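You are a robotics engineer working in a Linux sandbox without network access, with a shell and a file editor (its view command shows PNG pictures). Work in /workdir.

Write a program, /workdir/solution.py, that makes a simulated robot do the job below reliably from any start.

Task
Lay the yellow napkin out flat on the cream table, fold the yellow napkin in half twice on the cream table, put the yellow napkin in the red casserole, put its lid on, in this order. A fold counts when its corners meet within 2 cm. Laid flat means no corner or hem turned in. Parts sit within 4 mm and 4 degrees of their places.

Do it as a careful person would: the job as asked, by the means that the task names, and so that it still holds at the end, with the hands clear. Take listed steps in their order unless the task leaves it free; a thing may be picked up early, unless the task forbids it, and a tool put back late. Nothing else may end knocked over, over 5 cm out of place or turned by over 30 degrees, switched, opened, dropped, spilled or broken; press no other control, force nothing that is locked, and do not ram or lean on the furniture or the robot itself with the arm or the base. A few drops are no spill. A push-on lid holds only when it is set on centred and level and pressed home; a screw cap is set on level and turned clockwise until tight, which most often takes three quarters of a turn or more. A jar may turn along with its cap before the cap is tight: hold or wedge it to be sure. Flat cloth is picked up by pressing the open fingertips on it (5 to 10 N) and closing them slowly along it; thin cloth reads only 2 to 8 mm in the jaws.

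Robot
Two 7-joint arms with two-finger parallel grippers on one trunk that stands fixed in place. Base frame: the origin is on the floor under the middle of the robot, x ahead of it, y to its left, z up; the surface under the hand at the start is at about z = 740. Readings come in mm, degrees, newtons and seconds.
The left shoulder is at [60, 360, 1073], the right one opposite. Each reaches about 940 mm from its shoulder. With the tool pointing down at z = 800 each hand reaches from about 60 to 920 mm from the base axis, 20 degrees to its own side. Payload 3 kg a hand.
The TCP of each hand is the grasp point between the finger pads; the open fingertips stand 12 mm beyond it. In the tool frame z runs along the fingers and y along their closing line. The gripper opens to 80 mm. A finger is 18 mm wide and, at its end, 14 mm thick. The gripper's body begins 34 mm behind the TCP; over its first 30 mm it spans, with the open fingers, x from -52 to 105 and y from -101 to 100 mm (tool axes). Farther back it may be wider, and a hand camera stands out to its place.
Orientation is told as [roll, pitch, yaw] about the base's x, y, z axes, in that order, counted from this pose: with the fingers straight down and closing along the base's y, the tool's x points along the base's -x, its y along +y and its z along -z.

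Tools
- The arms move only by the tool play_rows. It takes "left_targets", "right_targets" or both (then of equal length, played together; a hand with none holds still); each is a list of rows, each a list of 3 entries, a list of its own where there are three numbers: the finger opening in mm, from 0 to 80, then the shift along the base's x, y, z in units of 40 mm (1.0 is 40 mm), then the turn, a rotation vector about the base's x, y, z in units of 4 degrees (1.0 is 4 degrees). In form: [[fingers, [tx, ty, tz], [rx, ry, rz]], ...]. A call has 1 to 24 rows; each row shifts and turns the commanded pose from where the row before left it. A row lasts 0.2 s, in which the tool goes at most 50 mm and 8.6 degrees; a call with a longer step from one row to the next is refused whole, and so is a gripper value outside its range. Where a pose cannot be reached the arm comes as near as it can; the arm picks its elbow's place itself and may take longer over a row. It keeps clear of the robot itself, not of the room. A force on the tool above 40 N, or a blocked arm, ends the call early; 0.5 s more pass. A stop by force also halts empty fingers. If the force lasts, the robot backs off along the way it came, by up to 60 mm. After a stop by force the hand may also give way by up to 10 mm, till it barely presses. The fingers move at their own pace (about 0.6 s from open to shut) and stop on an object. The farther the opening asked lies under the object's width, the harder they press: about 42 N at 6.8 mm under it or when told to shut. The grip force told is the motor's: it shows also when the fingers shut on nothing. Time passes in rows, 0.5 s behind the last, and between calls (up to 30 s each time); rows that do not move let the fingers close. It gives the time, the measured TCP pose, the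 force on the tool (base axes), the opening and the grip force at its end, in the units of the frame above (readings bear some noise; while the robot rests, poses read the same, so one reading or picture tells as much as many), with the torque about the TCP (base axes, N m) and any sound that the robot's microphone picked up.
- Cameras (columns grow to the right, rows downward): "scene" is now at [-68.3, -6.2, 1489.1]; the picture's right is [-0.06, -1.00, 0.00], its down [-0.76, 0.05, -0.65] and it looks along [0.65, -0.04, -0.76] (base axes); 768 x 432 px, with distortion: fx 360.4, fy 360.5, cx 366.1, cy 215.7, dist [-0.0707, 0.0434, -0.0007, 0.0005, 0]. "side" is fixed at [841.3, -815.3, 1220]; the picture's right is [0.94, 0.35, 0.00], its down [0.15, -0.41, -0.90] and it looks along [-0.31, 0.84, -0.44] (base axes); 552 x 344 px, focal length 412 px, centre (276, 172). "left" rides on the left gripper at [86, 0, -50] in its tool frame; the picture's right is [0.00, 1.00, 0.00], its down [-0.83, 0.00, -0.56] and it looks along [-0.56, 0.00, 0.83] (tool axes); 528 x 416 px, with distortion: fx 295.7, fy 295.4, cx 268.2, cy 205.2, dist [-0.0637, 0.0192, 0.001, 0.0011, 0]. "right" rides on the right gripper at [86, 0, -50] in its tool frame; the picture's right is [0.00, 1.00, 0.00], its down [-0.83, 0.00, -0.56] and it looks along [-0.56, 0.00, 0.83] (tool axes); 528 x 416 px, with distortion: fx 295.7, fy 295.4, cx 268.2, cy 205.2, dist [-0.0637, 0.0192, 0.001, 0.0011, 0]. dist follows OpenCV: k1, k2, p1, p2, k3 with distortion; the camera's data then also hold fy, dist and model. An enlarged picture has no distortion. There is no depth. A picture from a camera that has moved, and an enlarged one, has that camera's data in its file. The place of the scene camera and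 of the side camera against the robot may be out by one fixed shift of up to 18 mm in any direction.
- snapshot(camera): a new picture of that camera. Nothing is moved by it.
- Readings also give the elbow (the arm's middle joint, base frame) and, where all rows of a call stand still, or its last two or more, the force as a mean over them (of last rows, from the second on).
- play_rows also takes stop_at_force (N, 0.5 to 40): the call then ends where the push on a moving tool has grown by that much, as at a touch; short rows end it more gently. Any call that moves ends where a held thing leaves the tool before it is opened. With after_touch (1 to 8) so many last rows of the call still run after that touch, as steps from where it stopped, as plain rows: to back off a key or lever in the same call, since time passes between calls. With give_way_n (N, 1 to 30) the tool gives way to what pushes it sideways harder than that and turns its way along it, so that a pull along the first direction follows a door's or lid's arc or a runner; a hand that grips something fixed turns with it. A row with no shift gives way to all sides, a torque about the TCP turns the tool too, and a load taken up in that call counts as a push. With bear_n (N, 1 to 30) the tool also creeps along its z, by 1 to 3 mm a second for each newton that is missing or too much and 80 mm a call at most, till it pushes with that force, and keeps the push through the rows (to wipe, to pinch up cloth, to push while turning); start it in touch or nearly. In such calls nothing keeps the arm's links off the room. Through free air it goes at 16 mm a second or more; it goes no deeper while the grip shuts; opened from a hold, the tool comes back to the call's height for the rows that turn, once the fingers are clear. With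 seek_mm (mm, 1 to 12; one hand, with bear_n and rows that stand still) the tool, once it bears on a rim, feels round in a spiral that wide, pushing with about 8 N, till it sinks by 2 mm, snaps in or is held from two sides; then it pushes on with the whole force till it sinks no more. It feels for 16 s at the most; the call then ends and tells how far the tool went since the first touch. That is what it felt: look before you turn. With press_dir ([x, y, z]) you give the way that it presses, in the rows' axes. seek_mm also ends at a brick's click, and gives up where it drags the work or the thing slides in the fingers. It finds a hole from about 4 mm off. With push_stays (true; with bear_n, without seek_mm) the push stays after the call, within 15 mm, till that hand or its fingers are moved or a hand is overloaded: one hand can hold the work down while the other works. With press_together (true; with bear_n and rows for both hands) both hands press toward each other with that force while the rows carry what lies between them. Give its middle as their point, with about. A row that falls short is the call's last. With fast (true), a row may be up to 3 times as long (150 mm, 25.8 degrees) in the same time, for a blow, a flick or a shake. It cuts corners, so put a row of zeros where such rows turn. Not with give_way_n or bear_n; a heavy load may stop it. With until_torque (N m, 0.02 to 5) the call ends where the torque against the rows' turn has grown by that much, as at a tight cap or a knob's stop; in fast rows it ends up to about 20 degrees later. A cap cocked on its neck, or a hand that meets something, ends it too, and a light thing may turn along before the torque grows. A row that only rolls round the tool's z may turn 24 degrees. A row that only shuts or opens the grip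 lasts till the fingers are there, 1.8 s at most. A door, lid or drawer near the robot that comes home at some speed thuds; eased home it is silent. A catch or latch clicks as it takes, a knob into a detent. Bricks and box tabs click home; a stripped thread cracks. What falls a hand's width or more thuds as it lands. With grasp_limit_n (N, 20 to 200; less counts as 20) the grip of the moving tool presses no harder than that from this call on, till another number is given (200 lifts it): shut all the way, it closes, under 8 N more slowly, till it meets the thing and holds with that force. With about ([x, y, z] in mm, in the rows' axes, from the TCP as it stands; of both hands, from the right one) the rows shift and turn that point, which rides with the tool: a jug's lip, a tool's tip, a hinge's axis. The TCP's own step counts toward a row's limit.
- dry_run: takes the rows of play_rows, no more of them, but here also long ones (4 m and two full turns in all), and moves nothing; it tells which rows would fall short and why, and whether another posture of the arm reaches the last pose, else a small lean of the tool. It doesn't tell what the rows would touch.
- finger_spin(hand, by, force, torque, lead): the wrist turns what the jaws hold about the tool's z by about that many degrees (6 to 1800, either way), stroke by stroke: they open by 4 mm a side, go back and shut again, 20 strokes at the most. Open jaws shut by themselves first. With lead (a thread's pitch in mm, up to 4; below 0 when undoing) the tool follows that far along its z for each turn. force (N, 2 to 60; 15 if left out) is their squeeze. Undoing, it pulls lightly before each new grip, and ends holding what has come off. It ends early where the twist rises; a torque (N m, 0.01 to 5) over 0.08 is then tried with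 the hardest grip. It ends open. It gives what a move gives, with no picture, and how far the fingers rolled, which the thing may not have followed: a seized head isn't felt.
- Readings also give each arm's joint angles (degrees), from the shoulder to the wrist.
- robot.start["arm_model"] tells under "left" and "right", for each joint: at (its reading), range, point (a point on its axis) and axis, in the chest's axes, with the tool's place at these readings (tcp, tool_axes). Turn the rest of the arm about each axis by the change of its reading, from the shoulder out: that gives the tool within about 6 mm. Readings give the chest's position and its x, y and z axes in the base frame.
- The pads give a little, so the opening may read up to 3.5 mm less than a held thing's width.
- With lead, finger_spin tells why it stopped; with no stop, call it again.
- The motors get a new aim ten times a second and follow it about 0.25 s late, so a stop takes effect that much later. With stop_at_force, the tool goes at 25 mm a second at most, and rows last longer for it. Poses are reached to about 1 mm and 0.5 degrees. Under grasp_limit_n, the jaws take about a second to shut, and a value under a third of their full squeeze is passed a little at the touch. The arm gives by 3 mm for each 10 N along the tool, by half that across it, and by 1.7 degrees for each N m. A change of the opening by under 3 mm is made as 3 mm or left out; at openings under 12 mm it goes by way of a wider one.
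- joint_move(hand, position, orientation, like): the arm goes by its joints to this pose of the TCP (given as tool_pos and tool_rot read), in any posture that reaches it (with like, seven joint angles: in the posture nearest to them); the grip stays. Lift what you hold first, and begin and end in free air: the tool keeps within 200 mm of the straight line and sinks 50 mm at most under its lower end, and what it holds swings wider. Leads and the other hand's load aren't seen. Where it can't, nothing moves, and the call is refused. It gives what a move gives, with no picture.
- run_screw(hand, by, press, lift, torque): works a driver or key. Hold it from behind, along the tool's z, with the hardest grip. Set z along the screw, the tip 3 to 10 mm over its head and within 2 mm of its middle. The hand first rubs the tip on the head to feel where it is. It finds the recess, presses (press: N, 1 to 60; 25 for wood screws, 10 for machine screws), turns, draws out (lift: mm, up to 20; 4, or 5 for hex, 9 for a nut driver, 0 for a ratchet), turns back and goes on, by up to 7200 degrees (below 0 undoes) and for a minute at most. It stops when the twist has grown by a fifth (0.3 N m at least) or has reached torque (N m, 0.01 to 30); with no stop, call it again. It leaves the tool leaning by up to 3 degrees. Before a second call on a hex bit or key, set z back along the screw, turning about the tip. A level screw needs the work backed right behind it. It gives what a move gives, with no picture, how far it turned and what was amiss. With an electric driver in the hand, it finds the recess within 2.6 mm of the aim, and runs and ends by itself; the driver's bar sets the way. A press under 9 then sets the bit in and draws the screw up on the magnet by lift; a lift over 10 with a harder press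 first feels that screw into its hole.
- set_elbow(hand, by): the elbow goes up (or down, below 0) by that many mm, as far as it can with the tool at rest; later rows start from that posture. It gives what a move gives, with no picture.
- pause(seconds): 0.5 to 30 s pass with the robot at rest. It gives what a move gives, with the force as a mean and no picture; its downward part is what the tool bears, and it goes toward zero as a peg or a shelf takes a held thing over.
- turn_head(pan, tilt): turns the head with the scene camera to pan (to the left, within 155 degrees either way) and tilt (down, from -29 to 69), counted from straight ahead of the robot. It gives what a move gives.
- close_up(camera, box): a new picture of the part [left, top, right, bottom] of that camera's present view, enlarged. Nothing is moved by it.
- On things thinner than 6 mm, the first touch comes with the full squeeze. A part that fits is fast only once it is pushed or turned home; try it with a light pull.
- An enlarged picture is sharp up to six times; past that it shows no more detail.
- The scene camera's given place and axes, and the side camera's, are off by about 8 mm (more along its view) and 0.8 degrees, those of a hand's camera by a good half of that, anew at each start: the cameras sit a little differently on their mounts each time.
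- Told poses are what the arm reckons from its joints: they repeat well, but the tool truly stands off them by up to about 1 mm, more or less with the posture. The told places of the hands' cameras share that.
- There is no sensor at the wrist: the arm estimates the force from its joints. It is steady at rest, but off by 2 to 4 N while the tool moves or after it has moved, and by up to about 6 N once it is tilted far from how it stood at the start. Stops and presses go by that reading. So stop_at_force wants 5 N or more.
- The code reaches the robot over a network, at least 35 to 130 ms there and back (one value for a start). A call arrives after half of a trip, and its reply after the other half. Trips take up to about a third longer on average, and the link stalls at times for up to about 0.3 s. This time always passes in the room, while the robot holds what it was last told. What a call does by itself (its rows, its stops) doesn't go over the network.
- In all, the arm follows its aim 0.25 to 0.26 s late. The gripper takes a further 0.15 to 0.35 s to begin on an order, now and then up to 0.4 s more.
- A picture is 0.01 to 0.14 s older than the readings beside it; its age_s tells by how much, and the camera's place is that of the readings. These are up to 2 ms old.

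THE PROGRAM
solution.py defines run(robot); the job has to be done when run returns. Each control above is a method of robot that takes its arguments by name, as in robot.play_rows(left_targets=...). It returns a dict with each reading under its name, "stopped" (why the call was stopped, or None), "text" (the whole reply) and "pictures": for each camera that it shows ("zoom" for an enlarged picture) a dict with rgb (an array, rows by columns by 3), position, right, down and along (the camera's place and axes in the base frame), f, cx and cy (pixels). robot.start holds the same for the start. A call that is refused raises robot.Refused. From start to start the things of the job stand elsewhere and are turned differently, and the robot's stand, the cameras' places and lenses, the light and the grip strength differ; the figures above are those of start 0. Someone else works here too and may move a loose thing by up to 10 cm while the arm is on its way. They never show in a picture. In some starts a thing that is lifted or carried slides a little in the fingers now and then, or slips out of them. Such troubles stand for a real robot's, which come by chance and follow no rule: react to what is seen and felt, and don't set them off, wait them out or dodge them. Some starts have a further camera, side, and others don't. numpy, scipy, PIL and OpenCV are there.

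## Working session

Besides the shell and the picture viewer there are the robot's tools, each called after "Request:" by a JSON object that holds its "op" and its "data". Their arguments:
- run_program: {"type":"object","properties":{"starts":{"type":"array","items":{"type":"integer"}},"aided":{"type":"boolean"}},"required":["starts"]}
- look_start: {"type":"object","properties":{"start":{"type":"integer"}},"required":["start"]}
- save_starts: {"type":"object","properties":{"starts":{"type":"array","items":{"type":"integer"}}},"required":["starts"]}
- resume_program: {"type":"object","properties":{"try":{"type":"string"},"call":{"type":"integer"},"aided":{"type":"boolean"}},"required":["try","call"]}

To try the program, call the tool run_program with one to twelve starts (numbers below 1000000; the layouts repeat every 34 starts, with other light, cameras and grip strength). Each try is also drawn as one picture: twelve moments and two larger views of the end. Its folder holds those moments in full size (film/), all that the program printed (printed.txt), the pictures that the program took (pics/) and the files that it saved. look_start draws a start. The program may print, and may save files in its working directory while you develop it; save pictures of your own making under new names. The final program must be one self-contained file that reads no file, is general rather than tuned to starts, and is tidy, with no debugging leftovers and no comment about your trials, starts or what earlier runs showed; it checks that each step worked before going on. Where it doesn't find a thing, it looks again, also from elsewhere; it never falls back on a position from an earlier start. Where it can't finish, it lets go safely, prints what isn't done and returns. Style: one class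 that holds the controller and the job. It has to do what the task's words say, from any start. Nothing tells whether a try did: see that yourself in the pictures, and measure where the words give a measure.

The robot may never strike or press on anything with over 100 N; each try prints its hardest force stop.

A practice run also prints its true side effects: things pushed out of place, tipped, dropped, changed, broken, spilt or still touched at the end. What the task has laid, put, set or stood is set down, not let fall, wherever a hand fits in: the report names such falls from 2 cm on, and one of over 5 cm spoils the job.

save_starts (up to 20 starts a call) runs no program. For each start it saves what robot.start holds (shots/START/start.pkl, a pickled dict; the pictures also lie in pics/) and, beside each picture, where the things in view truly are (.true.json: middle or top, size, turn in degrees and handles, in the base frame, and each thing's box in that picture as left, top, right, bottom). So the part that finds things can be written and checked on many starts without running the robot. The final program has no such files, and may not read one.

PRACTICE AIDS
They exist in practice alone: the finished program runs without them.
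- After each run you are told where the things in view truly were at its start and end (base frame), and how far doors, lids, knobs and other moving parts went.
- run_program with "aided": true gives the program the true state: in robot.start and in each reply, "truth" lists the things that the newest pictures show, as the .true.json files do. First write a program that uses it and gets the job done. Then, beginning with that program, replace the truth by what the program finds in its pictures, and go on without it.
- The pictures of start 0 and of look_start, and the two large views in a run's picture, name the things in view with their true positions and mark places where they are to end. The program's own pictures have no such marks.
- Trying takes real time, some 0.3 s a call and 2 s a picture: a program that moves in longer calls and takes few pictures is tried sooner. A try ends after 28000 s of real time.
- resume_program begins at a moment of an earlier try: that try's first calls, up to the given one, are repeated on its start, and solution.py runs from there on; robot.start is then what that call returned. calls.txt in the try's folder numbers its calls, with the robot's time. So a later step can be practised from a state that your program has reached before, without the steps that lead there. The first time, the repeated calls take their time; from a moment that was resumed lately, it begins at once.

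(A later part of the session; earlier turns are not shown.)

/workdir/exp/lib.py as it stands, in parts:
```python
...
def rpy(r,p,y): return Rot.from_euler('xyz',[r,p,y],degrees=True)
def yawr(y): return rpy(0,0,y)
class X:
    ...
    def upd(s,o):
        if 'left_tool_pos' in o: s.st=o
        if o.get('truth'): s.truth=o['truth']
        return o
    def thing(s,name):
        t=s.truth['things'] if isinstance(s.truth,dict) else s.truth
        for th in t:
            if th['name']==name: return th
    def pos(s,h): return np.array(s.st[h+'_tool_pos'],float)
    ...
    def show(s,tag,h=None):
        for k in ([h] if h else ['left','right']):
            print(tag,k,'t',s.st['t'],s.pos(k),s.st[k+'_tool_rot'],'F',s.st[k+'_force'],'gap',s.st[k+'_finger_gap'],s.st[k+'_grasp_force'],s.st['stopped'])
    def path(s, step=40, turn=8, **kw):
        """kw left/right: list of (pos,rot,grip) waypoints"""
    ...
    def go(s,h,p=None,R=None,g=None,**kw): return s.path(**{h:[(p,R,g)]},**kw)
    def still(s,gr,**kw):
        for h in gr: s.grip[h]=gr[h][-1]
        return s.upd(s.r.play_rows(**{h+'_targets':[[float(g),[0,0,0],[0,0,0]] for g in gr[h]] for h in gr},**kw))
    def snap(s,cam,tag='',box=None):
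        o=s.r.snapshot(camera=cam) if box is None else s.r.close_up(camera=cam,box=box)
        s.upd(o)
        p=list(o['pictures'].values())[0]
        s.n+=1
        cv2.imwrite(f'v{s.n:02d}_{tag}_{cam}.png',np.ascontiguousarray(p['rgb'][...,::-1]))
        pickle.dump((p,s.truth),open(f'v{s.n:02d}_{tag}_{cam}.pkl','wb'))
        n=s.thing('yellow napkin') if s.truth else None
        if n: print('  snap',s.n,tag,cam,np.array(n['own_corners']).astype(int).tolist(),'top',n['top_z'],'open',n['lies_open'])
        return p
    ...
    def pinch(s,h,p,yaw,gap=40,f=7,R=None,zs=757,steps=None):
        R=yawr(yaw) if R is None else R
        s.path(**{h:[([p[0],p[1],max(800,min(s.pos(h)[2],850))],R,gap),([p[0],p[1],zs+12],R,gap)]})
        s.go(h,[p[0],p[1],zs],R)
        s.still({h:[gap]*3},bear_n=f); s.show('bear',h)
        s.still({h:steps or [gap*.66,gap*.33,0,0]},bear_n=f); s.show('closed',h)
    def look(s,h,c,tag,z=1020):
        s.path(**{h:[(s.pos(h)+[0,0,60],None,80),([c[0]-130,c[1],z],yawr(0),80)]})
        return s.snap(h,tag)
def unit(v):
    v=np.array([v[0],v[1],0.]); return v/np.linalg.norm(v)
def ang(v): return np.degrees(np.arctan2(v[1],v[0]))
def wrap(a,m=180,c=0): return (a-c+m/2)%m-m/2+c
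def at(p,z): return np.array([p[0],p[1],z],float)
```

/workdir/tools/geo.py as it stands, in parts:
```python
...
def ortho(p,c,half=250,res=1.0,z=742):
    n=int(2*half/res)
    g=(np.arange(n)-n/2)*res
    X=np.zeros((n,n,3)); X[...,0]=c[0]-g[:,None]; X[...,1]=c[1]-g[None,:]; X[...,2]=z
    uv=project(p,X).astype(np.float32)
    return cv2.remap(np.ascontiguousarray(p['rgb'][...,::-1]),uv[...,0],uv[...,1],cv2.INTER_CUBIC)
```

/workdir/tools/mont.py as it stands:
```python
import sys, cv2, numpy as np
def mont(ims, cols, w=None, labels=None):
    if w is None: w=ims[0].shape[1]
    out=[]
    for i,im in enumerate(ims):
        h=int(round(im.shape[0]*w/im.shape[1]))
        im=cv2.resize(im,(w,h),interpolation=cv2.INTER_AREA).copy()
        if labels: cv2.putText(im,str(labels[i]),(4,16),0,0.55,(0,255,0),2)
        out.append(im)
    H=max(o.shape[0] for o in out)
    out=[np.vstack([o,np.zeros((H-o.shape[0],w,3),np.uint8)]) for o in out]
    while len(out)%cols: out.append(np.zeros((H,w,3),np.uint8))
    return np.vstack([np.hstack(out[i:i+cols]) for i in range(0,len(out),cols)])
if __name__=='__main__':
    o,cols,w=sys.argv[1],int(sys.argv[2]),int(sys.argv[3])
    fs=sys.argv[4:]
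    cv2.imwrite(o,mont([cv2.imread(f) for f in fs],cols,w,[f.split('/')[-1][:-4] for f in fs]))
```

Request:
{"op": "run_program", "data": {"starts": [0,1,2], "aided": true}}

```text
start 0: the program ran to its end; ended at 16 s after 13 calls; force stops 0; side effects: chapati cloth is still touched; picture: runs/004_start0/film.png
truly, at the start (base frame, mm): yellow napkin middle [601.0, -295.0, 746.0], its own corners [[530.0, -298.0, 741.0], [427.0, -397.0, 742.0], [607.0, -229.0, 748.0], [794.0, -228.0, 749.0]], 53% lying open; cream table top [647.0, 345.0, 740.0], turned -90.0 degrees; hot box top [415.0, -20.0, 748.0], turned -90.0 degrees; red casserole lid middle [736.0, 67.0, 763.0], turned 24.0 degrees; red casserole middle [415.0, -20.0, 775.0], turned -90.0 degrees
truly, at the end (base frame, mm): yellow napkin middle [523.0, -174.0, 778.0], its own corners [[487.0, -209.0, 879.0], [346.0, -211.0, 741.0], [544.0, -137.0, 817.0], [708.0, -111.0, 747.0]], 38% lying open; cream table top [647.0, 345.0, 740.0], turned -90.0 degrees; hot box top [415.0, -20.0, 748.0], turned -90.0 degrees; red casserole lid middle [736.0, 67.0, 763.0], turned 24.0 degrees; red casserole middle [415.0, -20.0, 775.0], turned -90.0 degrees
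wall 1798278555.9209929
bear right t 5.1 [ 537.  -269.   754.3] [-0.5, -0.1, 77.7] F [-0.7, -0.3, 7.7] gap 35.6 0.1 None
closed right t 12.2 [ 537.1 -268.8  754.2] [-0.5, -0.1, 78.1] F [0.8, -0.3, 7.9] gap 2.2 9.4 None
  snap 1 closed right [[530, -300, 753], [427, -395, 742], [604, -228, 746], [789, -228, 755]] top 767.0 open 0.53
lift right t 13.4 [ 535.  -269.2  787.3] [-0.4, 0.0, 78.2] F [0.8, 0.5, 0.6] gap 2.2 8.3 None
  snap 2 lift right [[528, -300, 786], [427, -397, 741], [604, -230, 755], [789, -228, 755]] top 790.0 open 0.52
  snap 3 lift side [[528, -300, 786], [427, -397, 741], [605, -230, 755], [789, -228, 754]] top 790.0 open 0.52
  snap 4 lift side [[508, -254, 849], [381, -304, 741], [571, -186, 793], [745, -167, 748]] top 851.0 open 0.44
  snap 5 lift side [[487, -209, 879], [346, -211, 741], [545, -139, 817], [708, -111, 747]] top 881.0 open 0.37
  snap 6 lift scene [[487, -209, 879], [346, -211, 741], [544, -138, 817], [708, -111, 747]] top 881.0 open 0.38
wall 59.77200222015381

start 1: the program ran to its end; ended at 24 s after 11 calls; force stops 0; side effects: none; picture: runs/004_start1/film.png
truly, at the start (base frame, mm): yellow napkin middle [671.0, -247.0, 746.0], its own corners [[598.0, -236.0, 741.0], [480.0, -309.0, 743.0], [695.0, -187.0, 748.0], [873.0, -221.0, 750.0]], 53% lying open; cream table top [697.0, 395.0, 740.0], turned -90.0 degrees; hot box top [465.0, 30.0, 748.0], turned -90.0 degrees; red casserole lid middle [775.0, 61.0, 763.0], turned 111.0 degrees; red casserole middle [465.0, 30.0, 775.0], turned -90.0 degrees
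truly, at the end (base frame, mm): yellow napkin middle [549.0, -256.0, 752.0], its own corners [[559.0, -296.0, 741.0], [351.0, -253.0, 741.0], [617.0, -348.0, 741.0], [710.0, -278.0, 748.0]], 43% lying open; cream table top [697.0, 395.0, 740.0], turned -90.0 degrees; hot box top [465.0, 30.0, 748.0], turned -90.0 degrees; red casserole lid middle [775.0, 61.0, 763.0], turned 111.0 degrees; red casserole middle [465.0, 30.0, 775.0], turned -90.0 degrees
wall 1798278557.8378456
bear right t 4.5 [ 513.4 -296.5  754. ] [-0.3, -0.3, 12.6] F [-0.9, 1.6, 1.7] gap 39.9 0.1 None
closed right t 11.9 [ 514.1 -296.3  753.6] [-0.1, -0.4, 12.5] F [0.4, 1.6, 7.7] gap 1.9 27.0 None
  snap 1 hang side [[727, -246, 910], [730, -276, 1118], [856, -299, 932], [846, -278, 808]] top 1147.0 open 0.19
  snap 2 laid right [[559, -296, 741], [351, -253, 741], [617, -348, 741], [710, -278, 748]] top 795.0 open 0.43
  snap 3 laid side [[559, -296, 741], [351, -253, 741], [617, -348, 741], [710, -278, 748]] top 795.0 open 0.43
wall 76.5925018787384

start 2: the program ran to its end; ended at 25 s after 13 calls; force stops 0; side effects: none; picture: runs/004_start2/film.png
truly, at the start (base frame, mm): yellow napkin middle [682.0, -289.0, 746.0], its own corners [[610.0, -296.0, 741.0], [518.0, -404.0, 743.0], [688.0, -223.0, 748.0], [869.0, -205.0, 749.0]], 54% lying open; cream table top [647.0, 345.0, 740.0], turned -90.0 degrees; hot box top [415.0, -20.0, 748.0], turned -90.0 degrees; red casserole lid middle [730.0, 27.0, 763.0], turned 17.0 degrees; red casserole middle [415.0, -20.0, 775.0], turned -90.0 degrees
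truly, at the end (base frame, mm): yellow napkin middle [680.0, -288.0, 745.0], its own corners [[593.0, -292.0, 741.0], [519.0, -402.0, 742.0], [685.0, -223.0, 748.0], [864.0, -205.0, 753.0]], 53% lying open; cream table top [647.0, 345.0, 740.0], turned -90.0 degrees; hot box top [415.0, -20.0, 748.0], turned -90.0 degrees; red casserole lid middle [730.0, 27.0, 763.0], turned 17.0 degrees; red casserole middle [415.0, -20.0, 775.0], turned -90.0 degrees
wall 1798278555.9126894
bear right t 5.1 [ 574.3 -279.7  753.9] [0.1, 0.1, 73.3] F [-1.5, -1.3, 5.2] gap 36.1 0.1 None
closed right t 12.1 [ 575.1 -279.5  754. ] [0.2, 0.0, 73.1] F [0.1, -1.7, 6.1] gap 1.7 0.3 None
  snap 1 closed right [[595, -291, 741], [519, -400, 742], [685, -223, 748], [864, -206, 755]] top 765.0 open 0.53
  snap 2 hang side [[593, -292, 741], [519, -402, 742], [685, -223, 748], [864, -205, 753]] top 765.0 open 0.53
  snap 3 hang scene [[593, -292, 741], [519, -402, 742], [685, -223, 748], [864, -205, 753]] top 765.0 open 0.53
  snap 4 laid right [[593, -292, 741], [519, -402, 742], [685, -223, 748], [864, -205, 753]] top 765.0 open 0.53
  snap 5 laid side [[593, -292, 741], [519, -402, 742], [685, -223, 748], [864, -205, 753]] top 765.0 open 0.53
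wall 53.809221267700195
```

```bash
cd /workdir; python3 tools/mont.py view/m0.png 4 420 runs/004_start0/v*.png runs/004_start1/v*.png runs/004_start2/v01*.png
```

```text
(no output)
```

View /workdir/view/m0.png

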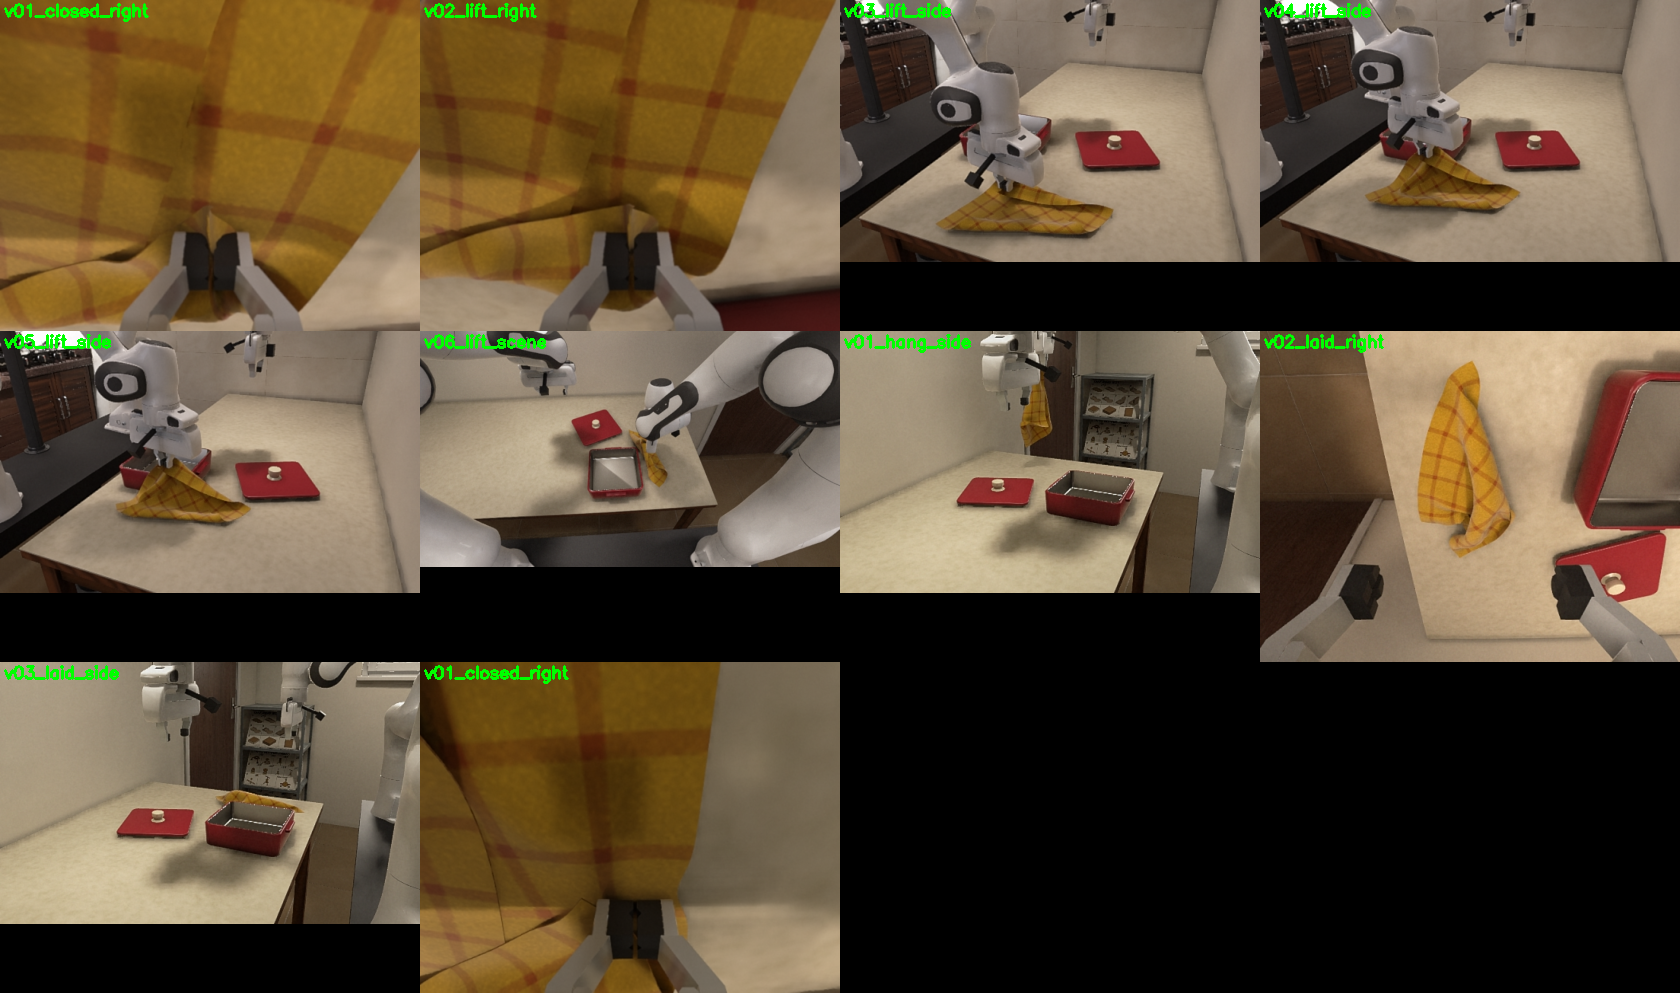

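```bash
cd /workdir; python3 - <<'E' >> exp/lib.py
import json
T={}
for s in range(34):
    t=json.load(open(f'shots/{s}/pics/000_scene.true.json'))
    c=[th for th in t['things'] if 'lid' in th['name']][0]['centre']
    T[(int(c[0]),int(c[1]))]=s
print('IDX=',T)
print('''def index(x):
    c=x.thing('red casserole lid')['centre']
    return IDX[min(IDX,key=lambda k:abs(k[0]-c[0])+abs(k[1]-c[1]))]''')
E
cat > exp/e3.py <<'E'
def run(robot):
    x=X(robot); t0=time.time(); print('wall',t0)
    oc=x.oc(); k=index(x); C=np.array(x.thing('red casserole')['centre'])
    d=unit(oc[3]-oc[1]); e=np.array([-d[1],d[0],0]); h='right'
    u=unit(d*.72+e*.69); v=np.array([u[1],-u[0],0])
    typ,q=divmod(k,4)
    if typ==0: p=oc[1]+d*35+e*5; yaw=ang(d)
    if typ==1: p=oc[1]+d*38+e*5; yaw=ang(d)-90
    if typ==2: p=oc[1]+u*90+v*16; yaw=ang(v)
    steps=[[30,24,18,12,6,0,0,0],[0,0,0],[18,0,0,0],[32,28,24,20,16,12,8,4,0,0,0,0]][q]
    x.pinch(h,p,yaw,36,steps=steps)
    y=C[1]-265
    yy=wrap(yaw-ang(v if typ==2 else d)+90*q,360,-10)
    x.path(right=[(at(p,800),None),([C[0]+200,y,1130],None),([C[0]+300,y,1130],yawr(yy))],step=35); x.show('hang',h); x.snap('side','hang')
    x.path(right=[([C[0]+300,y,1070],None),([C[0]+10,y,780],None),([C[0]-50,y,775],None)],step=30)
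    x.still({h:[30,30]}); x.look(h,x.thing('yellow napkin')['centre'],'laid')
    print('wall',time.time()-t0)
E
cat exp/lib.py exp/e3.py > solution.py
```

```text
(no output)
```

Request:
{"op": "run_program", "data": {"starts": [0,1,2,3,4,5,6,7,8,9,10,11], "aided": true}}

```text
start 0: the program ran to its end; ended at 20 s after 10 calls; force stops 0; side effects: none; picture: runs/005_start0/film.png
truly, at the start (base frame, mm): yellow napkin middle [601.0, -295.0, 746.0], its own corners [[530.0, -298.0, 741.0], [427.0, -397.0, 742.0], [607.0, -229.0, 748.0], [794.0, -228.0, 749.0]], 53% lying open; cream table top [647.0, 345.0, 740.0], turned -90.0 degrees; hot box top [415.0, -20.0, 748.0], turned -90.0 degrees; red casserole lid middle [736.0, 67.0, 763.0], turned 24.0 degrees; red casserole middle [415.0, -20.0, 775.0], turned -90.0 degrees
truly, at the end (base frame, mm): yellow napkin middle [598.0, -298.0, 746.0], its own corners [[525.0, -298.0, 741.0], [423.0, -402.0, 741.0], [603.0, -232.0, 747.0], [790.0, -226.0, 749.0]], 53% lying open; cream table top [647.0, 345.0, 740.0], turned -90.0 degrees; hot box top [415.0, -20.0, 748.0], turned -90.0 degrees; red casserole lid middle [736.0, 67.0, 763.0], turned 24.0 degrees; red casserole middle [415.0, -20.0, 775.0], turned -90.0 degrees
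wall 1798278887.9720142
bear right t 4.5 [ 456.4 -377.6  753.8] [0.1, -0.2, 24.6] F [-1.3, 0.5, 5.7] gap 35.6 0.1 None
closed right t 7.8 [ 456.9 -378.   753.9] [0.0, 0.1, 24.7] F [-0.2, 0.1, 8.8] gap 0.0 31.9 None
hang right t 11.8 [ 714.1 -285.5 1127.1] [0.4, -0.2, -0.2] F [0.0, -0.4, 0.7] gap 0.0 31.8 None
  snap 1 hang side [[525, -298, 741], [423, -402, 741], [603, -232, 747], [790, -226, 749]] top 767.0 open 0.53
  snap 2 laid right [[525, -298, 741], [423, -402, 741], [603, -232, 747], [790, -226, 749]] top 767.0 open 0.53
wall 41.10955619812012

start 1: the program ran to its end; ended at 21 s after 10 calls; force stops 0; side effects: none; picture: runs/005_start1/film.png
truly, at the start (base frame, mm): yellow napkin middle [671.0, -247.0, 746.0], its own corners [[598.0, -236.0, 741.0], [480.0, -309.0, 743.0], [695.0, -187.0, 748.0], [873.0, -221.0, 750.0]], 53% lying open; cream table top [697.0, 395.0, 740.0], turned -90.0 degrees; hot box top [465.0, 30.0, 748.0], turned -90.0 degrees; red casserole lid middle [775.0, 61.0, 763.0], turned 111.0 degrees; red casserole middle [465.0, 30.0, 775.0], turned -90.0 degrees
truly, at the end (base frame, mm): yellow napkin middle [667.0, -250.0, 746.0], its own corners [[593.0, -238.0, 741.0], [479.0, -323.0, 741.0], [689.0, -188.0, 748.0], [868.0, -218.0, 750.0]], 52% lying open; cream table top [697.0, 395.0, 740.0], turned -90.0 degrees; hot box top [465.0, 30.0, 748.0], turned -90.0 degrees; red casserole lid middle [775.0, 61.0, 763.0], turned 111.0 degrees; red casserole middle [465.0, 30.0, 775.0], turned -90.0 degrees
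wall 1798278852.8904552
bear right t 4.5 [ 513.9 -296.7  753.9] [-0.2, 0.0, 12.3] F [1.1, 1.6, 3.8] gap 35.7 0.1 None
closed right t 6.2 [ 514.  -296.8  753.8] [-0.3, 0.0, 12.3] F [-0.1, 1.2, 8.9] gap 0.0 21.4 None
hang right t 11.4 [ 764.5 -235.4 1128.2] [0.3, 0.1, 90.2] F [2.6, 0.3, 1.2] gap 0.0 21.1 None
  snap 1 hang side [[593, -238, 741], [479, -323, 741], [689, -188, 748], [868, -218, 750]] top 765.0 open 0.52
  snap 2 laid right [[593, -238, 741], [479, -323, 741], [689, -188, 748], [868, -218, 750]] top 765.0 open 0.52
wall 40.52574372291565

start 2: the program ran to its end; ended at 31 s after 12 calls; force stops 0; side effects: none; picture: runs/005_start2/film.png
truly, at the start (base frame, mm): yellow napkin middle [682.0, -289.0, 746.0], its own corners [[610.0, -296.0, 741.0], [518.0, -404.0, 743.0], [688.0, -223.0, 748.0], [869.0, -205.0, 749.0]], 54% lying open; cream table top [647.0, 345.0, 740.0], turned -90.0 degrees; hot box top [415.0, -20.0, 748.0], turned -90.0 degrees; red casserole lid middle [730.0, 27.0, 763.0], turned 17.0 degrees; red casserole middle [415.0, -20.0, 775.0], turned -90.0 degrees
truly, at the end (base frame, mm): yellow napkin middle [679.0, -291.0, 746.0], its own corners [[604.0, -297.0, 741.0], [516.0, -410.0, 741.0], [683.0, -225.0, 747.0], [864.0, -203.0, 749.0]], 53% lying open; cream table top [647.0, 345.0, 740.0], turned -90.0 degrees; hot box top [415.0, -20.0, 748.0], turned -90.0 degrees; red casserole lid middle [730.0, 27.0, 763.0], turned 17.0 degrees; red casserole middle [415.0, -20.0, 775.0], turned -90.0 degrees
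wall 1798278889.2145813
bear right t 4.3 [ 546.7 -382.   753.8] [0.0, -0.1, 29.5] F [-2.4, -0.2, 7.9] gap 36.1 0.0 None
closed right t 11.3 [ 546.7 -382.4  753.8] [0.0, -0.1, 29.5] F [-0.4, -0.2, 6.3] gap 1.3 1.0 None
hang right t 18.8 [ 714.6 -284.9 1128. ] [0.0, 0.0, -179.9] F [-0.8, -1.1, 2.1] gap 0.8 0.0 None
  snap 1 hang side [[604, -297, 741], [516, -410, 741], [683, -225, 747], [864, -203, 749]] top 765.0 open 0.53
  snap 2 laid right [[604, -297, 741], [516, -410, 741], [683, -225, 747], [864, -203, 749]] top 765.0 open 0.53
wall 59.64982986450195

start 3: the program ran to its end; ended at 25 s after 11 calls; force stops 0; side effects: none; picture: runs/005_start3/film.png
truly, at the start (base frame, mm): yellow napkin middle [592.0, -320.0, 746.0], its own corners [[512.0, -321.0, 741.0], [416.0, -415.0, 743.0], [607.0, -256.0, 753.0], [785.0, -259.0, 754.0]], 53% lying open; cream table top [647.0, 295.0, 740.0], turned -90.0 degrees; hot box top [415.0, -70.0, 748.0], turned -90.0 degrees; red casserole lid middle [771.0, -47.0, 763.0], turned 113.0 degrees; red casserole middle [415.0, -70.0, 775.0], turned -90.0 degrees
truly, at the end (base frame, mm): yellow napkin middle [589.0, -322.0, 746.0], its own corners [[508.0, -324.0, 741.0], [414.0, -422.0, 741.0], [602.0, -259.0, 753.0], [780.0, -257.0, 754.0]], 51% lying open; cream table top [647.0, 295.0, 740.0], turned -90.0 degrees; hot box top [415.0, -70.0, 748.0], turned -90.0 degrees; red casserole lid middle [771.0, -47.0, 763.0], turned 113.0 degrees; red casserole middle [415.0, -70.0, 775.0], turned -90.0 degrees
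wall 1798278884.8519957
bear right t 4.1 [ 447.1 -397.1  753.8] [0.0, 0.0, 22.9] F [-0.5, 1.2, 2.1] gap 36.2 0.1 None
closed right t 9.1 [ 447.1 -397.2  753.6] [-0.1, -0.3, 22.9] F [-2.6, 1.1, 15.7] gap 0.0 17.3 None
hang right t 15.8 [ 714.6 -334.7 1128.4] [-0.1, 0.4, -90.5] F [0.8, 0.4, -1.1] gap 0.0 17.3 None
  snap 1 hang side [[508, -324, 741], [414, -422, 741], [602, -259, 753], [780, -257, 754]] top 766.0 open 0.51
  snap 2 laid right [[508, -324, 741], [414, -422, 741], [602, -259, 753], [780, -257, 754]] top 766.0 open 0.51
wall 51.15939903259277

start 4: the program ran to its end; ended at 21 s after 10 calls; force stops 0; side effects: none; picture: runs/005_start4/film.png
truly, at the start (base frame, mm): yellow napkin middle [685.0, -290.0, 745.0], its own corners [[603.0, -281.0, 741.0], [506.0, -381.0, 743.0], [699.0, -228.0, 743.0], [880.0, -236.0, 755.0]], 53% lying open; cream table top [647.0, 345.0, 740.0], turned -90.0 degrees; hot box top [415.0, -20.0, 748.0], turned -90.0 degrees; red casserole lid middle [742.0, 46.0, 763.0], turned -30.0 degrees; red casserole middle [415.0, -20.0, 775.0], turned -90.0 degrees
truly, at the end (base frame, mm): yellow napkin middle [517.0, -282.0, 756.0], its own corners [[540.0, -294.0, 741.0], [338.0, -282.0, 741.0], [538.0, -382.0, 741.0], [638.0, -295.0, 744.0]], 49% lying open; cream table top [647.0, 345.0, 740.0], turned -90.0 degrees; hot box top [415.0, -20.0, 748.0], turned -90.0 degrees; red casserole lid middle [742.0, 46.0, 763.0], turned -30.0 degrees; red casserole middle [415.0, -20.0, 775.0], turned -90.0 degrees
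wall 1798278851.996503
bear right t 5.0 [ 539.4 -362.9  753.6] [-0.1, 0.1, -69.0] F [0.8, -1.1, 4.9] gap 36.0 0.2 None
closed right t 7.9 [ 539.6 -363.   753.6] [0.0, 0.0, -69.1] F [-1.1, 0.5, 7.9] gap 2.0 22.8 None
hang right t 11.5 [ 713.4 -284.1 1127.5] [0.2, -0.1, -90.1] F [-0.7, -0.4, 0.4] gap 2.0 23.1 None
  snap 1 hang side [[664, -225, 887], [700, -288, 1094], [778, -315, 884], [753, -286, 751]] top 1124.0 open 0.19
  snap 2 laid right [[540, -294, 741], [338, -282, 741], [538, -382, 741], [638, -295, 744]] top 798.0 open 0.49
wall 64.93568587303162

start 5: the program ran to its end; ended at 19 s after 10 calls; force stops 0; side effects: none; picture: runs/005_start5/film.png
truly, at the start (base frame, mm): yellow napkin middle [658.0, -383.0, 745.0], its own corners [[579.0, -384.0, 741.0], [490.0, -491.0, 742.0], [665.0, -320.0, 743.0], [847.0, -307.0, 751.0]], 54% lying open; cream table top [648.0, 245.0, 740.0], turned -90.0 degrees; hot box top [415.0, -120.0, 748.0], turned -90.0 degrees; red casserole lid middle [789.0, -56.0, 763.0], turned 97.0 degrees; red casserole middle [415.0, -120.0, 775.0], turned -90.0 degrees
truly, at the end (base frame, mm): yellow napkin middle [507.0, -382.0, 750.0], its own corners [[484.0, -401.0, 741.0], [375.0, -404.0, 750.0], [587.0, -356.0, 757.0], [673.0, -375.0, 753.0]], 44% lying open; cream table top [648.0, 245.0, 740.0], turned -90.0 degrees; hot box top [415.0, -120.0, 748.0], turned -90.0 degrees; red casserole lid middle [789.0, -56.0, 763.0], turned 97.0 degrees; red casserole middle [415.0, -120.0, 775.0], turned -90.0 degrees
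wall 1798278889.0586815
bear right t 4.6 [ 521.8 -469.3  753.5] [0.0, -0.3, -62.8] F [-1.7, 3.3, 11.6] gap 36.1 0.8 None
closed right t 6.8 [ 521.9 -469.6  753.5] [0.1, -0.3, -62.8] F [-0.6, 3.2, 6.5] gap 2.0 24.7 None
hang right t 11.5 [ 714.4 -385.1 1125. ] [0.1, 0.1, -0.2] F [0.4, 0.9, -3.0] gap 2.0 24.9 None
  snap 1 hang side [[718, -428, 888], [726, -389, 1095], [771, -321, 884], [717, -365, 749]] top 1123.0 open 0.16
  snap 2 laid right [[484, -401, 741], [375, -404, 750], [587, -356, 757], [673, -375, 753]] top 777.0 open 0.44
wall 59.15592312812805

start 6: the program ran to its end; ended at 25 s after 11 calls; force stops 0; side effects: none; picture: runs/005_start6/film.png
truly, at the start (base frame, mm): yellow napkin middle [674.0, -274.0, 746.0], its own corners [[599.0, -276.0, 741.0], [495.0, -367.0, 745.0], [691.0, -209.0, 753.0], [870.0, -220.0, 750.0]], 51% lying open; cream table top [647.0, 345.0, 740.0], turned -90.0 degrees; hot box top [415.0, -20.0, 748.0], turned -90.0 degrees; red casserole lid middle [753.0, 4.0, 763.0], turned -112.0 degrees; red casserole middle [415.0, -20.0, 775.0], turned -90.0 degrees
truly, at the end (base frame, mm): yellow napkin middle [514.0, -278.0, 747.0], its own corners [[544.0, -453.0, 741.0], [380.0, -276.0, 755.0], [498.0, -260.0, 741.0], [704.0, -225.0, 741.0]], 67% lying open; cream table top [647.0, 345.0, 740.0], turned -90.0 degrees; hot box top [415.0, -20.0, 748.0], turned -90.0 degrees; red casserole lid middle [753.0, 4.0, 763.0], turned -112.0 degrees; red casserole middle [415.0, -20.0, 775.0], turned -90.0 degrees
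wall 1798278887.8120174
bear right t 5.2 [ 528.4 -349.1  753.2] [0.2, -0.1, -68.5] F [-1.3, -1.1, 6.3] gap 36.1 0.2 None
closed right t 7.4 [ 529.2 -348.8  753.3] [0.2, -0.2, -68.5] F [-1.6, -1.1, 3.7] gap 2.1 19.6 None
hang right t 15.1 [ 713.8 -285.4 1128.3] [-0.1, -0.1, 89.6] F [-0.9, -1.2, 1.7] gap 2.1 19.0 None
  snap 1 hang side [[773, -296, 896], [725, -272, 1101], [653, -259, 884], [710, -292, 751]] top 1127.0 open 0.15
  snap 2 laid right [[544, -453, 741], [380, -276, 755], [498, -260, 741], [704, -225, 741]] top 770.0 open 0.67
wall 81.52420282363892

start 7: the program ran to its end; ended at 27 s after 11 calls; force stops 0; side effects: none; picture: runs/005_start7/film.png
truly, at the start (base frame, mm): yellow napkin middle [650.0, -396.0, 746.0], its own corners [[585.0, -403.0, 741.0], [476.0, -499.0, 741.0], [655.0, -334.0, 742.0], [842.0, -322.0, 748.0]], 56% lying open; cream table top [647.0, 245.0, 740.0], turned -90.0 degrees; hot box top [415.0, -120.0, 748.0], turned -90.0 degrees; red casserole lid middle [786.0, -94.0, 763.0], turned 161.0 degrees; red casserole middle [415.0, -120.0, 775.0], turned -90.0 degrees
truly, at the end (base frame, mm): yellow napkin middle [705.0, -415.0, 760.0], its own corners [[702.0, -439.0, 741.0], [676.0, -540.0, 742.0], [704.0, -464.0, 741.0], [701.0, -346.0, 741.0]], 30% lying open; cream table top [647.0, 245.0, 740.0], turned -90.0 degrees; hot box top [415.0, -120.0, 748.0], turned -90.0 degrees; red casserole lid middle [786.0, -94.0, 763.0], turned 161.0 degrees; red casserole middle [415.0, -120.0, 775.0], turned -90.0 degrees
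wall 1798278851.9960756
bear right t 5.1 [ 508.6 -477.8  753.7] [-0.1, 0.0, -64.1] F [-1.9, 1.4, 9.3] gap 36.4 0.0 None
closed right t 14.4 [ 509.  -477.9  753.7] [0.1, -0.3, -64.2] F [-1.8, 1.2, 7.3] gap 2.1 10.0 None
hang right t 22.8 [ 696.2 -384.  1127.2] [0.1, 0.2, -158.7] F [-0.7, 1.0, -0.9] gap 2.1 10.1 None
  snap 1 hang side [[704, -426, 893], [683, -380, 1100], [711, -444, 884], [690, -373, 749]] top 1127.0 open 0.15
  snap 2 laid right [[702, -439, 741], [676, -540, 742], [704, -464, 741], [701, -346, 741]] top 809.0 open 0.3
wall 95.62385678291321

start 8: the program ran to its end; ended at 20 s after 10 calls; force stops 0; side effects: none; picture: runs/005_start8/film.png
truly, at the start (base frame, mm): yellow napkin middle [687.0, -239.0, 746.0], its own corners [[611.0, -233.0, 741.0], [502.0, -316.0, 742.0], [705.0, -179.0, 743.0], [886.0, -194.0, 750.0]], 54% lying open; cream table top [647.0, 395.0, 740.0], turned -90.0 degrees; hot box top [415.0, 30.0, 748.0], turned -90.0 degrees; red casserole lid middle [722.0, 110.0, 763.0], turned -121.0 degrees; red casserole middle [415.0, 30.0, 775.0], turned -90.0 degrees
truly, at the end (base frame, mm): yellow napkin middle [497.0, -233.0, 750.0], its own corners [[531.0, -241.0, 741.0], [404.0, -269.0, 741.0], [564.0, -191.0, 744.0], [674.0, -195.0, 742.0]], 45% lying open; cream table top [647.0, 395.0, 740.0], turned -90.0 degrees; hot box top [415.0, 30.0, 748.0], turned -90.0 degrees; red casserole lid middle [722.0, 110.0, 763.0], turned -121.0 degrees; red casserole middle [415.0, 30.0, 775.0], turned -90.0 degrees
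wall 1798278851.974816
bear right t 4.2 [ 559.1 -244.5  753.8] [0.1, -0.2, -28.3] F [0.5, -0.3, 8.1] gap 36.3 0.3 None
closed right t 7.8 [ 559.2 -244.8  753.9] [0.3, -0.6, -28.4] F [1.5, -0.3, 5.5] gap 1.6 20.7 None
hang right t 11.8 [ 714.7 -235.1 1126.7] [-0.1, 0.1, 0.0] F [-0.6, -0.8, -0.6] gap 1.6 21.5 None
  snap 1 hang side [[694, -251, 917], [724, -280, 1058], [730, -201, 926], [727, -243, 804]] top 1125.0 open 0.13
  snap 2 laid right [[531, -241, 741], [404, -269, 741], [564, -191, 744], [674, -195, 742]] top 794.0 open 0.45
wall 71.07175898551941

start 9: the program ran to its end; ended at 23 s after 11 calls; force stops 0; side effects: none; picture: runs/005_start9/film.png
truly, at the start (base frame, mm): yellow napkin middle [649.0, -285.0, 746.0], its own corners [[574.0, -272.0, 741.0], [458.0, -346.0, 743.0], [669.0, -223.0, 750.0], [851.0, -261.0, 750.0]], 53% lying open; cream table top [647.0, 345.0, 740.0], turned -90.0 degrees; hot box top [415.0, -20.0, 748.0], turned -90.0 degrees; red casserole lid middle [769.0, 87.0, 763.0], turned 63.0 degrees; red casserole middle [415.0, -20.0, 775.0], turned -90.0 degrees
truly, at the end (base frame, mm): yellow napkin middle [486.0, -255.0, 750.0], its own corners [[535.0, -303.0, 765.0], [440.0, -259.0, 782.0], [570.0, -248.0, 741.0], [612.0, -228.0, 741.0]], 40% lying open; cream table top [647.0, 345.0, 740.0], turned -90.0 degrees; hot box top [415.0, -20.0, 748.0], turned -90.0 degrees; red casserole lid middle [769.0, 87.0, 763.0], turned 63.0 degrees; red casserole middle [415.0, -20.0, 775.0], turned -90.0 degrees
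wall 1798278852.6943426
bear right t 4.3 [ 520.9 -280.   753.7] [-0.2, 0.2, -34.0] F [0.5, 1.4, 2.3] gap 36.1 0.1 None
closed right t 6.5 [ 521.9 -280.6  753.7] [0.1, -0.1, -34.0] F [0.2, 1.1, 7.5] gap 1.9 19.6 None
hang right t 13.4 [ 712.9 -286.1 1127.2] [-0.1, 0.2, 89.9] F [-0.3, 1.8, -0.6] gap 1.9 19.8 None
  snap 1 hang side [[742, -321, 939], [766, -259, 1063], [673, -270, 905], [669, -257, 815]] top 1125.0 open 0.13
  snap 2 laid right [[535, -303, 765], [440, -259, 782], [570, -248, 741], [612, -228, 741]] top 783.0 open 0.4
wall 83.27593517303467

start 10: the program ran to its end; ended at 20 s after 11 calls; force stops 0; side effects: none; picture: runs/005_start10/film.png
truly, at the start (base frame, mm): yellow napkin middle [691.0, -265.0, 746.0], its own corners [[619.0, -248.0, 741.0], [498.0, -323.0, 742.0], [717.0, -207.0, 743.0], [894.0, -239.0, 749.0]], 55% lying open; cream table top [647.0, 345.0, 740.0], turned -90.0 degrees; hot box top [415.0, -20.0, 748.0], turned -90.0 degrees; red casserole lid middle [713.0, 100.0, 763.0], turned 30.0 degrees; red casserole middle [415.0, -20.0, 775.0], turned -90.0 degrees
truly, at the end (base frame, mm): yellow napkin middle [681.0, -275.0, 757.0], its own corners [[721.0, -223.0, 741.0], [631.0, -231.0, 741.0], [669.0, -351.0, 745.0], [676.0, -336.0, 741.0]], 24% lying open; cream table top [647.0, 345.0, 740.0], turned -90.0 degrees; hot box top [415.0, -20.0, 748.0], turned -90.0 degrees; red casserole lid middle [713.0, 100.0, 763.0], turned 30.0 degrees; red casserole middle [415.0, -20.0, 775.0], turned -90.0 degrees
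wall 1798278887.1436586
bear right t 4.6 [ 562.5 -257.1  753.6] [0.0, -0.1, -34.3] F [-2.3, -1.3, 7.3] gap 36.5 0.1 None
closed right t 7.4 [ 563.8 -256.5  753.7] [0.0, 0.0, -34.4] F [-1.2, -1.1, 7.6] gap 1.8 36.6 None
hang right t 15.4 [ 692.8 -285.9 1127.7] [0.0, -0.1, -150.1] F [-1.8, -0.9, -0.6] gap 1.8 36.6 None
  snap 1 hang side [[712, -255, 936], [643, -250, 1071], [676, -327, 901], [683, -316, 808]] top 1127.0 open 0.14
  snap 2 laid right [[721, -223, 741], [631, -231, 741], [669, -351, 745], [676, -336, 741]] top 801.0 open 0.24
wall 72.18323016166687

start 11: the program ran to its end; ended at 27 s after 10 calls; force stops 0; side effects: none; picture: runs/005_start11/film.png
truly, at the start (base frame, mm): yellow napkin middle [644.0, -293.0, 746.0], its own corners [[568.0, -304.0, 741.0], [480.0, -406.0, 742.0], [649.0, -229.0, 747.0], [829.0, -210.0, 752.0]], 52% lying open; cream table top [647.0, 345.0, 740.0], turned -90.0 degrees; hot box top [415.0, -20.0, 748.0], turned -90.0 degrees; red casserole lid middle [733.0, 42.0, 763.0], turned -137.0 degrees; red casserole middle [415.0, -20.0, 775.0], turned -90.0 degrees
truly, at the end (base frame, mm): yellow napkin middle [462.0, -297.0, 755.0], its own corners [[395.0, -299.0, 760.0], [413.0, -267.0, 751.0], [521.0, -273.0, 744.0], [612.0, -202.0, 746.0]], 29% lying open; cream table top [647.0, 345.0, 740.0], turned -90.0 degrees; hot box top [415.0, -20.0, 748.0], turned -90.0 degrees; red casserole lid middle [733.0, 42.0, 763.0], turned -137.0 degrees; red casserole middle [415.0, -20.0, 775.0], turned -90.0 degrees
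wall 1798278854.0134604
bear right t 4.4 [ 520.6 -324.4  753.7] [0.0, 0.1, -16.8] F [-2.8, 0.1, 8.0] gap 36.4 0.1 None
closed right t 12.7 [ 521.1 -324.7  753.8] [-0.1, -0.1, -17.0] F [-3.7, -1.2, 6.9] gap 2.1 5.9 None
hang right t 17.7 [ 714.7 -284.3 1127.3] [-0.1, 0.0, -89.8] F [-1.4, 0.1, -0.2] gap 2.1 5.5 None
  snap 1 hang side [[731, -300, 1098], [690, -296, 1039], [750, -281, 949], [729, -290, 825]] top 1128.0 open 0.12
  snap 2 laid right [[395, -299, 760], [413, -267, 751], [521, -273, 744], [612, -202, 746]] top 789.0 open 0.29
wall 95.43294835090637
```

```bash
cd /workdir; cat > tools/orth.py <<'E'
import sys,pickle; sys.path.insert(0,'/workdir/tools')
from mont import *; from geo import *
def view(f,half=260,res=1.3):
    p,t=pickle.load(open(f,'rb'))
    t=t['things'] if isinstance(t,dict) else t
    n=[th for th in t if 'napkin' in th['name']][0]
    c=np.array(n['centre']); im=ortho(p,c,half,res)
    for i,q in enumerate(n['own_corners']):
        u=(int((half-(q[1]-c[1]))/res),int((half-(q[0]-c[0]))/res)); cv2.circle(im,u,3,(255,0,0),1); cv2.putText(im,str(i),u,0,0.5,(255,0,0),1)
    return im
if __name__=='__main__':
    fs=sys.argv[3:]
    cv2.imwrite(sys.argv[1],mont([view(f) for f in fs],int(sys.argv[2]),400,[f.split('/')[-2][4:]+' '+f.split('/')[-1][:-4] for f in fs]))
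E
python3 tools/orth.py view/m0.png 4 runs/005_start{4,5,6,7,8,9,10,11}/v02*.pkl
```

```text
(no output)
```

View /workdir/view/m0.png

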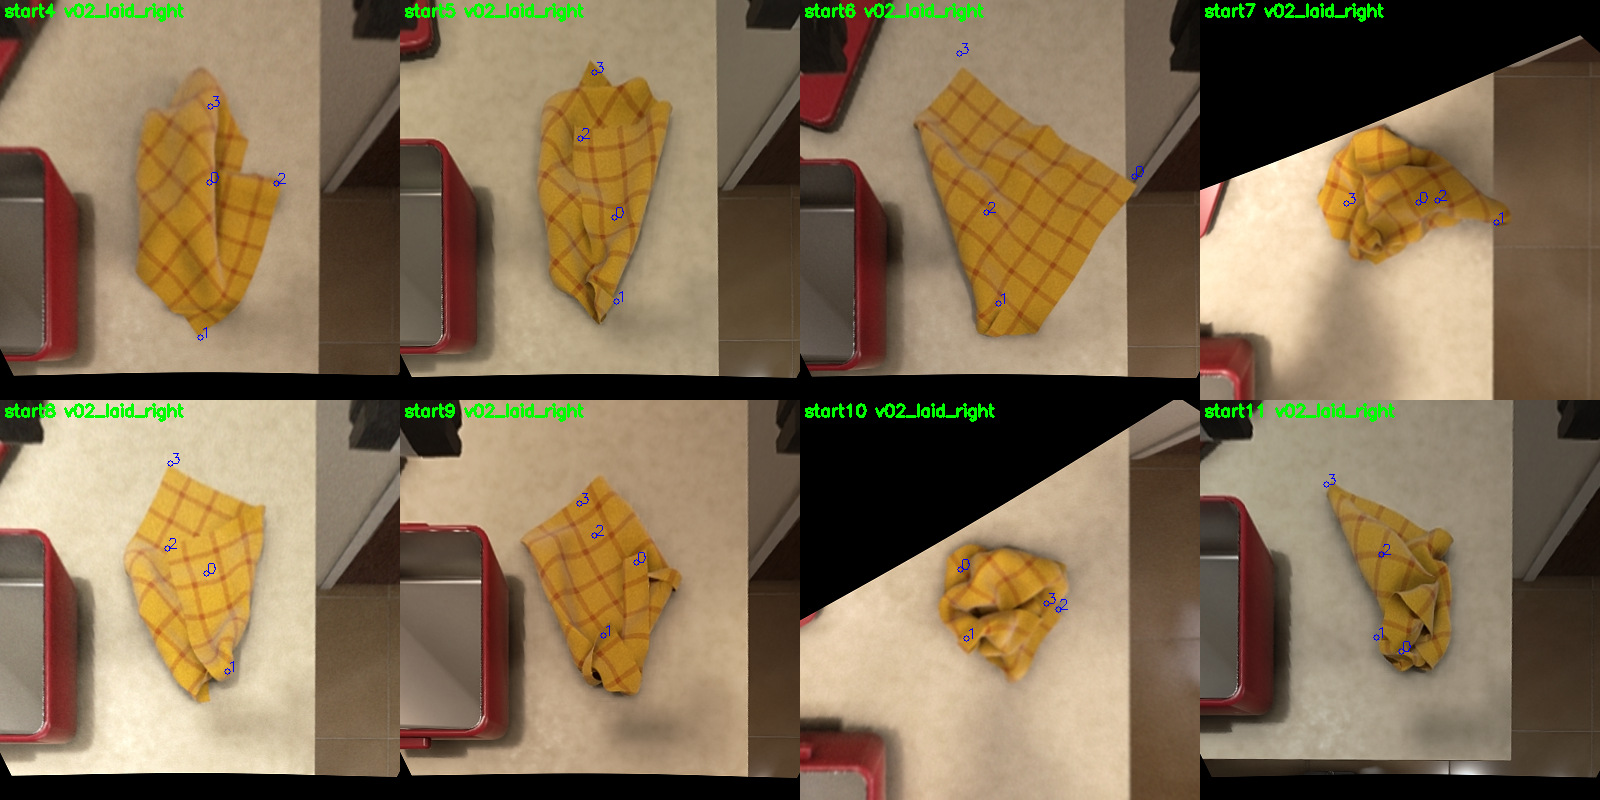

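```bash
cd /workdir; cat >> exp/lib.py <<'E'
_log=open('log.txt','w')
_print=print
def print(*a): _print(*a,file=_log,flush=True)
def fwd(yaw,pitch=-80): return rpy(0,pitch,yaw)
E
cat > exp/e4.py <<'E'
def run(robot):
    x=X(robot); t0=time.time()
    oc=x.oc(); k=index(x); C=np.array(x.thing('red casserole')['centre'])
    d=unit(oc[3]-oc[1]); e=np.array([-d[1],d[0],0]); h='right'
    p=oc[1]+d*36+e*5; yaw=ang(d)-90
    x.go(h,at(p,850),yawr(yaw),36,**({'grasp_limit_n':40} if k%2 else {}))
    x.pinch(h,p,yaw,36,steps=[0,0,0])
    x.path(right=[(at(p,800),None),([520,-200,1150],None),([480,-80,1310],yawr(0))],
           left=[(None,None),([400,330,1000],fwd(0,-40)),([350,140,980],fwd(-50))],step=35)
    x.show('hang'); x.upd(robot.pause(seconds=1)); x.snap('left','hang'); x.snap('scene','hang')
    tip=x.oc()[3]; H=x.pos('right'); L=np.linalg.norm(tip-H); print('L',L)
    R=fwd(-50); a=R.apply([0,0,-1]); g=tip+[0,0,22]+a*4
    x.go('left',g-a*80,R,80); x.snap('left','pre')
    x.go('left',g,R,80,step=25); x.snap('left','in')
    x.still({'left':[0,0]}); x.show('grab'); x.snap('left','grab')
    D=L-22
    x.path(left=[([480,g[1]+130,1030],fwd(-70,-45)),([480,D/2+20,1080],yawr(-90))],right=[([480,-110,1200],None),([480,-D/2+20,1080],yawr(0))],step=30)
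    x.show('diag'); x.snap('scene','diag'); x.snap('side','diag')
    y0=C[1]+190
    x.path(left=[([540,y0+D,1020],None),([540,y0+D,965],None),([370,y0+D,790],None),([C[0]-90,y0+D,765],None)],right=[([540,y0,1020],None),([540,y0,965],None),([370,y0,790],None),([C[0]-90,y0,765],None)],step=30)
    x.show('down'); x.snap('scene','down')
    x.still({'left':[36]*2,'right':[36]*2})
    x.path(left=[(x.pos('left')+[0,0,100],None),([400,y0+D/2,1020],yawr(0),80)],right=[(x.pos('right')+[0,0,100],None),([400,-200,1020],yawr(0),80)])
    x.snap('left','laid')
    print('wall',time.time()-t0)
E
cat exp/lib.py exp/e4.py > solution.py
```

```text
(no output)
```

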